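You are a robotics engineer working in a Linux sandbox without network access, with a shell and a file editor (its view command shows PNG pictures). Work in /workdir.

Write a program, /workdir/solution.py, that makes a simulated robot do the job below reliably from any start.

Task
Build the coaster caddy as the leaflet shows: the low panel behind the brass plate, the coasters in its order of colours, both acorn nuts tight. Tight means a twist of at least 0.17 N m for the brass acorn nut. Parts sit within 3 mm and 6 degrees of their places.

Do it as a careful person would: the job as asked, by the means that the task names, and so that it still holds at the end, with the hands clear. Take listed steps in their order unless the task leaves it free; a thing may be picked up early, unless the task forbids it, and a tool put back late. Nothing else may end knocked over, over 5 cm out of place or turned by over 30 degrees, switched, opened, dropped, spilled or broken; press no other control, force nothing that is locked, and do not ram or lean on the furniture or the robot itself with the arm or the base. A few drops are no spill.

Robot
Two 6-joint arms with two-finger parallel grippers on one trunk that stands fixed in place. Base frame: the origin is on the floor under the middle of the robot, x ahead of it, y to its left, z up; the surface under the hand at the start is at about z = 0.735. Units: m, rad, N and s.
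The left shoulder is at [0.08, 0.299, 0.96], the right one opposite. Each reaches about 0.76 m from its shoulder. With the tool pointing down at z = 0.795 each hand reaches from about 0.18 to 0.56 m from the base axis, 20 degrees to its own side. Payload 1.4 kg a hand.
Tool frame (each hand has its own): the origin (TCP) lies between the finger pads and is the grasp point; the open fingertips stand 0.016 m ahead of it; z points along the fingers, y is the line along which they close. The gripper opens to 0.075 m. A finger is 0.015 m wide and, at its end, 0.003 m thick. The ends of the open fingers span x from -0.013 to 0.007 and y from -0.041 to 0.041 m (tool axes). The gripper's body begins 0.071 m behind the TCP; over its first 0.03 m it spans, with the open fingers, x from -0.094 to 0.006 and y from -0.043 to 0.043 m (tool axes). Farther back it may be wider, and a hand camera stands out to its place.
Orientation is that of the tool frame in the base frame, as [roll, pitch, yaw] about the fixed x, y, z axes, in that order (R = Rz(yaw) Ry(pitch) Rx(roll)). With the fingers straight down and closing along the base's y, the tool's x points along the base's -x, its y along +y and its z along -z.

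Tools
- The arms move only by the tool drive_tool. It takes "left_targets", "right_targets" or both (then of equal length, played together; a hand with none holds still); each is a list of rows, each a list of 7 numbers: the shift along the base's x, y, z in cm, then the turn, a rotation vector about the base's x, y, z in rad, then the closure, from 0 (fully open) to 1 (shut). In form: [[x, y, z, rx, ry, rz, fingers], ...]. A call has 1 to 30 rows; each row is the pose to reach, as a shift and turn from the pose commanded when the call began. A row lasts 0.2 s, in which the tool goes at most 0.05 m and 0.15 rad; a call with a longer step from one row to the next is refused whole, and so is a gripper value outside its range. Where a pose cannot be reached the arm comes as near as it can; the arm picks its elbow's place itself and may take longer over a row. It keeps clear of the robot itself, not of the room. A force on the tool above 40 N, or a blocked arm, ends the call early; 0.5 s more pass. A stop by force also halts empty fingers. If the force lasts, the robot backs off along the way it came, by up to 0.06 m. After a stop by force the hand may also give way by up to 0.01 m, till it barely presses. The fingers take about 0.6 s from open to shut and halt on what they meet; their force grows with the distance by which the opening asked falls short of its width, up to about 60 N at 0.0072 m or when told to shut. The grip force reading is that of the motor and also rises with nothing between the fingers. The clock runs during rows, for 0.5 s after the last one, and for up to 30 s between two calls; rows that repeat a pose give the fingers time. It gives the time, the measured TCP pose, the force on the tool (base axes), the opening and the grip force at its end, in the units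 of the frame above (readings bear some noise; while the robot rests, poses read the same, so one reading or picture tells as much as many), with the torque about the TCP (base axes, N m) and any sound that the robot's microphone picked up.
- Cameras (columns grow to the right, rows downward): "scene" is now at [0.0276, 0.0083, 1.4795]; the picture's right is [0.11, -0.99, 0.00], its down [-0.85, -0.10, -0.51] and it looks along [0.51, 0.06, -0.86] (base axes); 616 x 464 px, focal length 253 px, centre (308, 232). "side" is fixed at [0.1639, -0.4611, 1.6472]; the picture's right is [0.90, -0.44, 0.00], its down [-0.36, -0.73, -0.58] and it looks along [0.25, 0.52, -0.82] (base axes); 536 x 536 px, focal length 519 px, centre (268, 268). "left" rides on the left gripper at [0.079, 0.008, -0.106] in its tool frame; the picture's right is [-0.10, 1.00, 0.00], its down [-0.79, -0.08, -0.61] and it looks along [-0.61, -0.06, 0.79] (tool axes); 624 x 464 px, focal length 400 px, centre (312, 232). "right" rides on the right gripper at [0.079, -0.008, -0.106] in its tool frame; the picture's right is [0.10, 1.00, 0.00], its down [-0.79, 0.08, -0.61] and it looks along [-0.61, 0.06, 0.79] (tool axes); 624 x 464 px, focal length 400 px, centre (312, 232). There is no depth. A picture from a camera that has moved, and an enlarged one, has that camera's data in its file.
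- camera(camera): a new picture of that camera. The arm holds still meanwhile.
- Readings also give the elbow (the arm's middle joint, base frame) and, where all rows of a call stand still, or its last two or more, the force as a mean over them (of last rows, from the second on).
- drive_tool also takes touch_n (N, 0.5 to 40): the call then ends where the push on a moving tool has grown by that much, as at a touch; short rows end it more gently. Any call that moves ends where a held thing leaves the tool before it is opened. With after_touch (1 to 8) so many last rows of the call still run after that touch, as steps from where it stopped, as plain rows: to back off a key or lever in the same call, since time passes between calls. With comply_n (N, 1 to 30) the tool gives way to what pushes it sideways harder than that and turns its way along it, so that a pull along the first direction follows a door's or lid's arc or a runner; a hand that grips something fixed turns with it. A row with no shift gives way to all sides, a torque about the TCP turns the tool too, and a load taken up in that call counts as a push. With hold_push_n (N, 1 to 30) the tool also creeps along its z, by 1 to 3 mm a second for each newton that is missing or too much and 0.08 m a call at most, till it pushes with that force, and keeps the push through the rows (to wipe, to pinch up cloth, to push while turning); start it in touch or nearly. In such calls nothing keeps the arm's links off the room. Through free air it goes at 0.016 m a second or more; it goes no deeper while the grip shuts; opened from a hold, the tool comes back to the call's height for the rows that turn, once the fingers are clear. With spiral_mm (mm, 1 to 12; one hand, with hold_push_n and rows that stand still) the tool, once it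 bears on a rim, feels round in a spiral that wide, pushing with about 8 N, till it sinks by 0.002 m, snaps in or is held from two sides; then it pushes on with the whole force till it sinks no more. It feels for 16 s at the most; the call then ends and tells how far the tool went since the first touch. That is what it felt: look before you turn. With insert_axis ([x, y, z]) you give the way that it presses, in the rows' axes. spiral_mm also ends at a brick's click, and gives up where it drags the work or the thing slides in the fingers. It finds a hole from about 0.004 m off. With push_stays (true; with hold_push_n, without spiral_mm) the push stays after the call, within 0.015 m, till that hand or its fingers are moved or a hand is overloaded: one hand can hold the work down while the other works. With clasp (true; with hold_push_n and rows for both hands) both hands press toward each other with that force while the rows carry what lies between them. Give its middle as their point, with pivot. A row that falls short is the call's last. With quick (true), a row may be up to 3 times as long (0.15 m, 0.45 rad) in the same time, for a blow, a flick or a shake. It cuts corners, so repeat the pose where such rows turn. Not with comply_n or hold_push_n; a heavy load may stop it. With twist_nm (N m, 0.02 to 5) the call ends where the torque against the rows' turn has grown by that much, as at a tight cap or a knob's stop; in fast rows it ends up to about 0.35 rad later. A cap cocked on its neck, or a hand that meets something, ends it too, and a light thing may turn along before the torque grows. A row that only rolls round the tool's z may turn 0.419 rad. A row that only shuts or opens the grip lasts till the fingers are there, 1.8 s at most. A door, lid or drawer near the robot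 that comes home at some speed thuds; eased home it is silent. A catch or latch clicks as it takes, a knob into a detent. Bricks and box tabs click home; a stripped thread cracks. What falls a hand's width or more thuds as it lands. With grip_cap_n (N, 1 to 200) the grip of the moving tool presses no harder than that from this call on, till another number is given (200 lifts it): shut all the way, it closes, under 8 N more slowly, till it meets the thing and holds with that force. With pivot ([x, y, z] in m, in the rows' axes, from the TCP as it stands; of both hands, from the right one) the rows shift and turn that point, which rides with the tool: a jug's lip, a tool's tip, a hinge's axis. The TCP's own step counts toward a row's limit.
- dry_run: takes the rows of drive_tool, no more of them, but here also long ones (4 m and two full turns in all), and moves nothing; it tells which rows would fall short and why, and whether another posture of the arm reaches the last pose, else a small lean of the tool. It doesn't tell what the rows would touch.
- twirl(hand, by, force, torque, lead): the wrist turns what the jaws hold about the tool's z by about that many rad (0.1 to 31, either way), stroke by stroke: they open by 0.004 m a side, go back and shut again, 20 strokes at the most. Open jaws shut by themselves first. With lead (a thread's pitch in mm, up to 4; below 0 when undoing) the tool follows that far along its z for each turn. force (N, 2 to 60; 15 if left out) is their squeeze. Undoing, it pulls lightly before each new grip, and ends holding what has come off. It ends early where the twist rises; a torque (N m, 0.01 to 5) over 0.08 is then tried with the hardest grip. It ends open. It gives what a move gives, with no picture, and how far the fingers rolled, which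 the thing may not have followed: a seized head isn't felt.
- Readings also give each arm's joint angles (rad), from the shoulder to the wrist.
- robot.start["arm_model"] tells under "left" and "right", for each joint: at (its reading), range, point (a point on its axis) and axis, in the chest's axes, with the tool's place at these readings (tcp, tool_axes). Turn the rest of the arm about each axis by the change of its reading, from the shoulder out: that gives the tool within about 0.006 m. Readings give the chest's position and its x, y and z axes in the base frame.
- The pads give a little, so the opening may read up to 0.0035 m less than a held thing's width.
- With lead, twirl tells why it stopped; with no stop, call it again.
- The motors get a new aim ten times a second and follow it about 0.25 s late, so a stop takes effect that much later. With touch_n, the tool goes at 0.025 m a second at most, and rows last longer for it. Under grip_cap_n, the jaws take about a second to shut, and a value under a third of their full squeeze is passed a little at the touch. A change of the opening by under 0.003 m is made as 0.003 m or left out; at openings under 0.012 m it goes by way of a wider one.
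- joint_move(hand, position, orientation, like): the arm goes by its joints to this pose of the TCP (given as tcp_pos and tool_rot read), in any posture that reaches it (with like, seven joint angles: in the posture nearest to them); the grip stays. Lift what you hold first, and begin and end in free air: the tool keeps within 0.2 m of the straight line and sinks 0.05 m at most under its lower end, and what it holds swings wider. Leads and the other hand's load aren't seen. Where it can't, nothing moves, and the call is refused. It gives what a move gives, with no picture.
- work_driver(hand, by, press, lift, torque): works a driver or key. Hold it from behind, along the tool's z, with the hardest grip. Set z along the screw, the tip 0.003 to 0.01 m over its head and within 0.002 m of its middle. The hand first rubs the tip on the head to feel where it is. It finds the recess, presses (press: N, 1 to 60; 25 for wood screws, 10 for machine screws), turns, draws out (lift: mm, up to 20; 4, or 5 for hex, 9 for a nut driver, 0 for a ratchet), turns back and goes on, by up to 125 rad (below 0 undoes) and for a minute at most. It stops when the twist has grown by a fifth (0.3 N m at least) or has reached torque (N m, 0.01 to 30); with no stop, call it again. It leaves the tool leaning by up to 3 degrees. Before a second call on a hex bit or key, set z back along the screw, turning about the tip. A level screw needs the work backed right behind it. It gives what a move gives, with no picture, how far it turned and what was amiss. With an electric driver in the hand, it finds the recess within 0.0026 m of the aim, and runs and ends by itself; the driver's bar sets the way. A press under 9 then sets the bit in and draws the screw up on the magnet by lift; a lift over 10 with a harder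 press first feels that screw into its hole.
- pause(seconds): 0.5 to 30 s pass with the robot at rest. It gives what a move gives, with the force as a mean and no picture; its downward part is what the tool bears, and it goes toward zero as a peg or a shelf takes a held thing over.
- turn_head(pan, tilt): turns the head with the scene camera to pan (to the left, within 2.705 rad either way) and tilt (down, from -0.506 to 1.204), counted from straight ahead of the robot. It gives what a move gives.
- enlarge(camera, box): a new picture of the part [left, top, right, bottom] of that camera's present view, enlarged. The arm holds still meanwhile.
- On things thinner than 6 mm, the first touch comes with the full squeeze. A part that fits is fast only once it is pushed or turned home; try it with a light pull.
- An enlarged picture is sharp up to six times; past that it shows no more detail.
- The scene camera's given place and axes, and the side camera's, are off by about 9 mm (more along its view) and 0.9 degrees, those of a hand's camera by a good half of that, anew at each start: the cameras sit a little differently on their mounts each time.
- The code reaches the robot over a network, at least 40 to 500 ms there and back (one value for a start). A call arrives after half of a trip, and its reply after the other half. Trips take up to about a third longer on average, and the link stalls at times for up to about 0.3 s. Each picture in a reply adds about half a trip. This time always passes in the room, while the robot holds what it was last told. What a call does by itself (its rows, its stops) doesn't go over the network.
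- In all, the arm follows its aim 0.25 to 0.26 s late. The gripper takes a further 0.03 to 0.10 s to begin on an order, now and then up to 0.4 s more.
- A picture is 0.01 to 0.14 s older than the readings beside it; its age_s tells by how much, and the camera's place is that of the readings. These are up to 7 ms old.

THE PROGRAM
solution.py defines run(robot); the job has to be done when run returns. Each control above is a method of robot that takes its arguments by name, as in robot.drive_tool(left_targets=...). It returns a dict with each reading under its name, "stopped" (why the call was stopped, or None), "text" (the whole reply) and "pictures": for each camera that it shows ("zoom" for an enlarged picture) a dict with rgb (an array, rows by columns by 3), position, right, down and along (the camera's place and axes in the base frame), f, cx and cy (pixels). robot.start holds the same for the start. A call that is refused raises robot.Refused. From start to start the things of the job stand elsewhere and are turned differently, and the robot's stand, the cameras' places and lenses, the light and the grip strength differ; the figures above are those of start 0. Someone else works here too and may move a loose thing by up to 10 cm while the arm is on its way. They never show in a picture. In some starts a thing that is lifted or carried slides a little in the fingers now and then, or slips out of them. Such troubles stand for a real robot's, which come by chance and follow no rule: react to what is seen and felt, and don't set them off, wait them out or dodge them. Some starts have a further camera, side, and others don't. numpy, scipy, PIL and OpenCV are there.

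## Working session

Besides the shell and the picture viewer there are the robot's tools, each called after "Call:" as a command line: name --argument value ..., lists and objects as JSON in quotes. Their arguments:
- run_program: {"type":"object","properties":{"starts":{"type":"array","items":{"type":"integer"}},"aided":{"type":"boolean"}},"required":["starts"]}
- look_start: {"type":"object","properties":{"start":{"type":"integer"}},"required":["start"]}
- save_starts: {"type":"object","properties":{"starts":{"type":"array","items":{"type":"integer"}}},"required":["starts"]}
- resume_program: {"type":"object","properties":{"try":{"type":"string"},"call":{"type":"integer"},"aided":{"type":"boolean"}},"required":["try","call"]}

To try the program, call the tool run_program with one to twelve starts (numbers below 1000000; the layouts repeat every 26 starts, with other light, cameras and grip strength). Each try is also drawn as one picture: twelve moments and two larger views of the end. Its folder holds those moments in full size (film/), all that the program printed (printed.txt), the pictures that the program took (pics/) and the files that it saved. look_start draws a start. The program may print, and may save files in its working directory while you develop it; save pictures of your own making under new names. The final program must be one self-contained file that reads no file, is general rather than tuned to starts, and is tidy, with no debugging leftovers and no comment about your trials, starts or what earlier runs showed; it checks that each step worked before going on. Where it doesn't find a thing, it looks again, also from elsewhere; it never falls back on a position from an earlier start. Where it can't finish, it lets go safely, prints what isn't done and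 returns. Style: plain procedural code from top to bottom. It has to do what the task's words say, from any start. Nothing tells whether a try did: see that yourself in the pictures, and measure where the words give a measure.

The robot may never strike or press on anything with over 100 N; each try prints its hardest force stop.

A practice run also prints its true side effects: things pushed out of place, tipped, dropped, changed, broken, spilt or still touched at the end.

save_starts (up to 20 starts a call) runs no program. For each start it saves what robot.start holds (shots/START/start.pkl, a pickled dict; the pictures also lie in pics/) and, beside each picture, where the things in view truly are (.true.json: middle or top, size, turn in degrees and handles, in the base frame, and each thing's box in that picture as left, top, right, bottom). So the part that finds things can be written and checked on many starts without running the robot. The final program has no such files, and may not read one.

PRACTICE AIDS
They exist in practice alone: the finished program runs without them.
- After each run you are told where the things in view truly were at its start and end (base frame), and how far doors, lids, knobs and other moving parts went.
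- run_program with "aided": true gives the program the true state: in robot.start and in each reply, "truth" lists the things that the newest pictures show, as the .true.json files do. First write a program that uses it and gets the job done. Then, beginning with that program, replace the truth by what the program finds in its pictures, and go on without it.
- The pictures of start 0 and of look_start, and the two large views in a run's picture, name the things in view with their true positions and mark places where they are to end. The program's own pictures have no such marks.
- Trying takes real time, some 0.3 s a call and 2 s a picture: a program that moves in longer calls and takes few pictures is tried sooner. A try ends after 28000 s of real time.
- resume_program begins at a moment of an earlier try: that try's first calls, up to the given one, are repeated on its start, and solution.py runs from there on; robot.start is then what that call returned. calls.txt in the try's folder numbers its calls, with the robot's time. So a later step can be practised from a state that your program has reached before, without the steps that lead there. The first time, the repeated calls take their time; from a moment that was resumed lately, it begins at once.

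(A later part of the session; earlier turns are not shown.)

View /tmp/chk142.png

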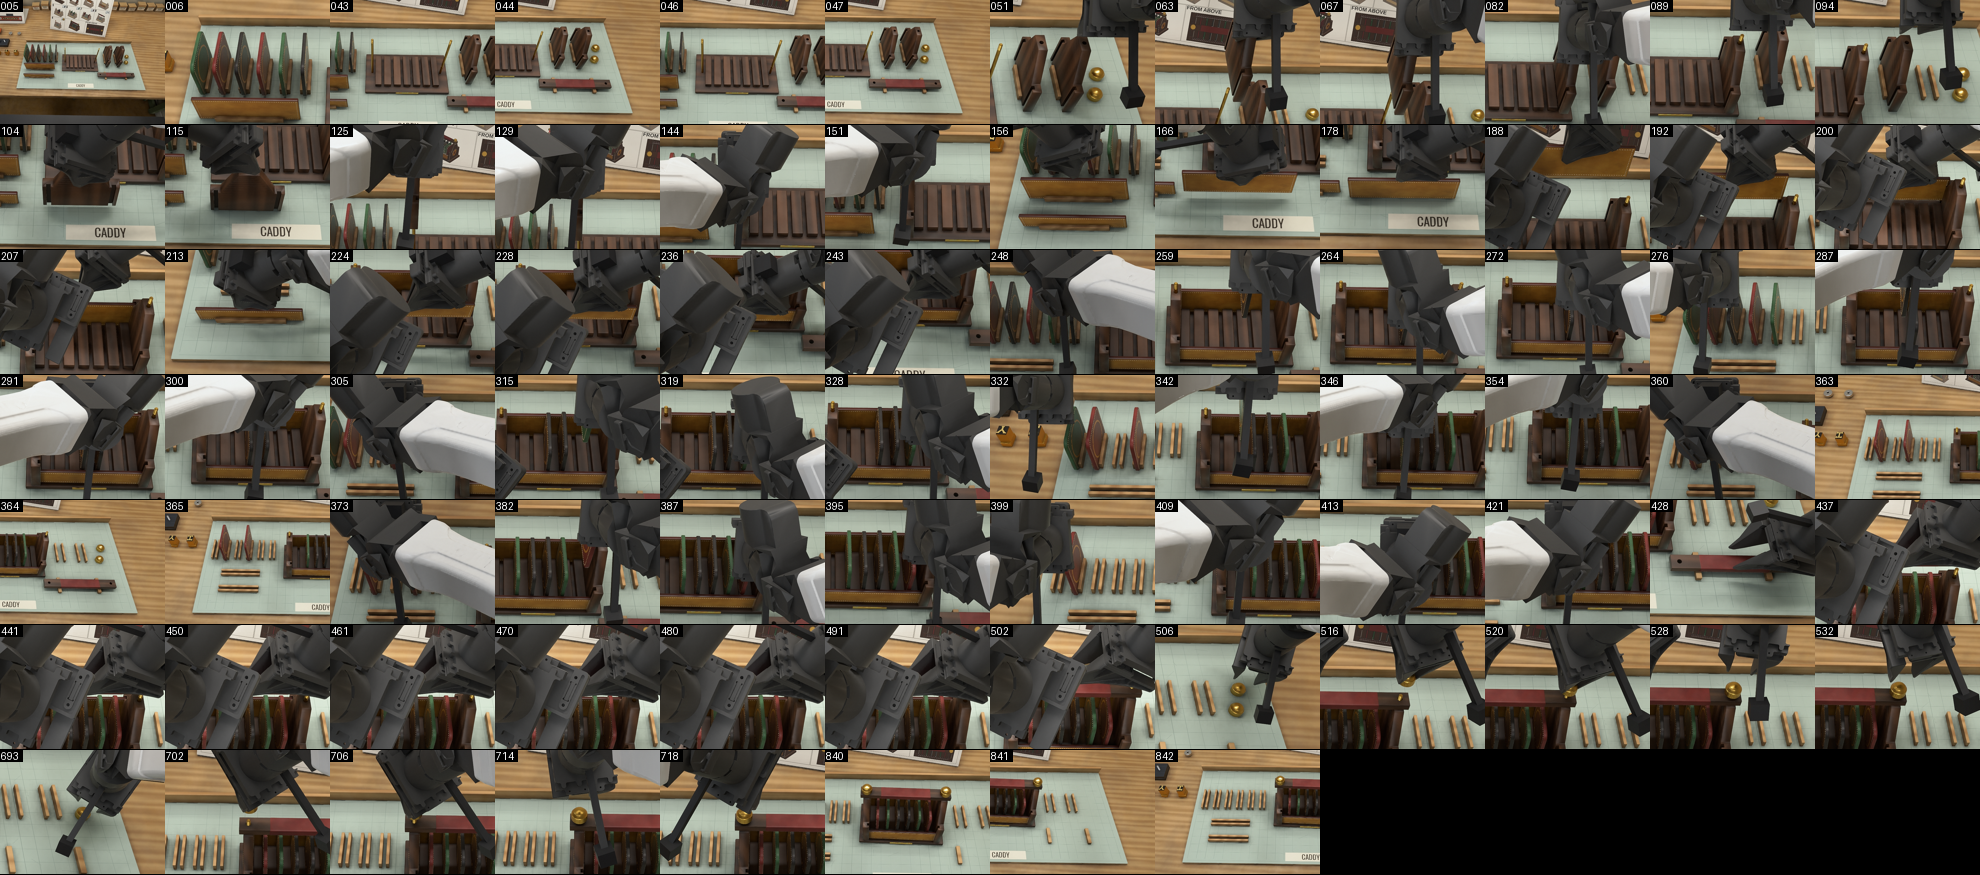

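View /tmp/chk140.png

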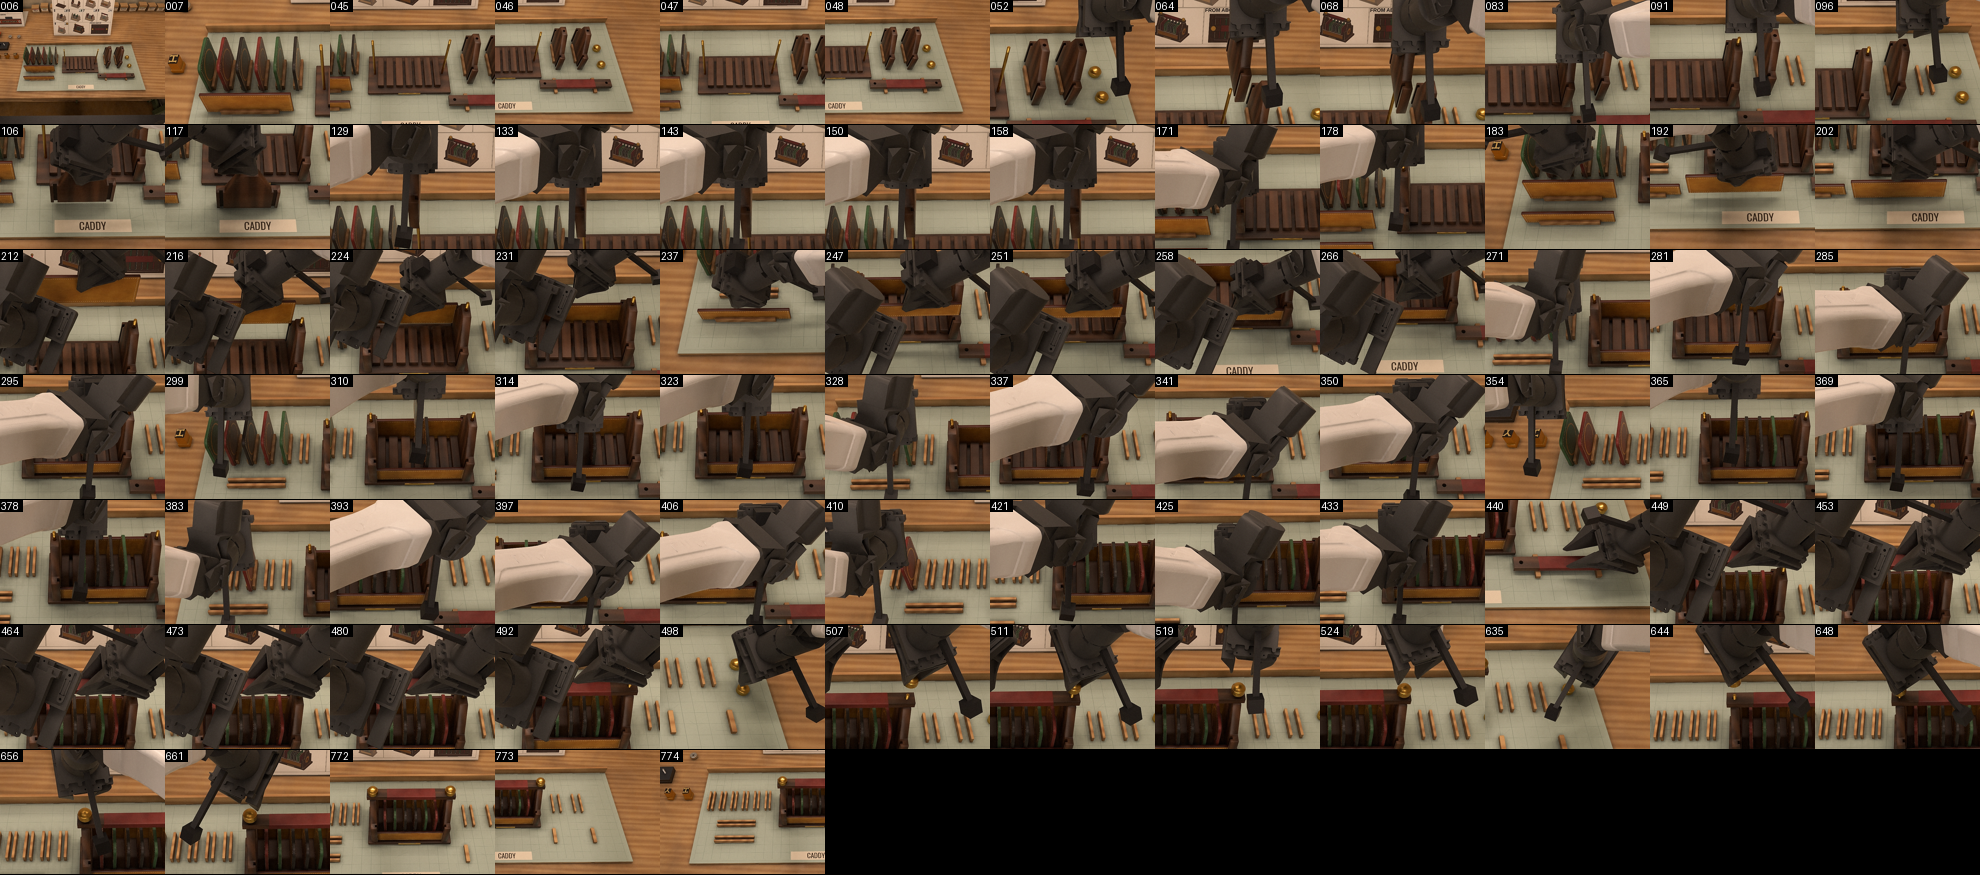

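View /tmp/chk137.png

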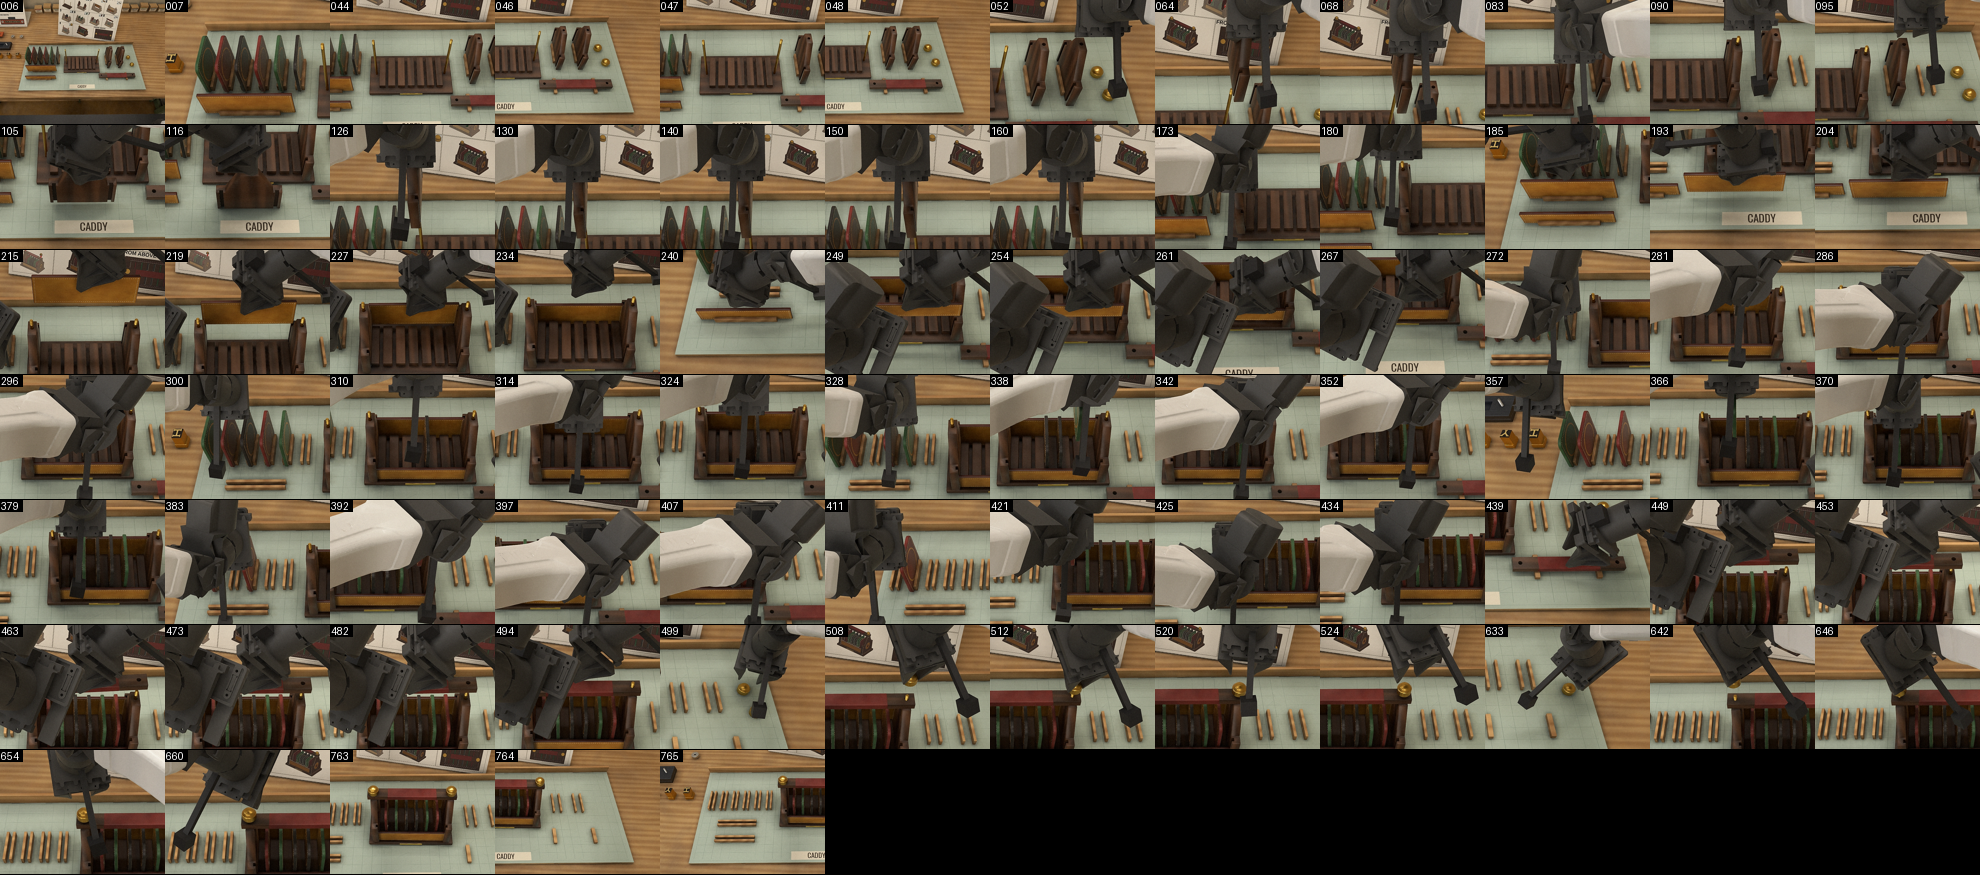

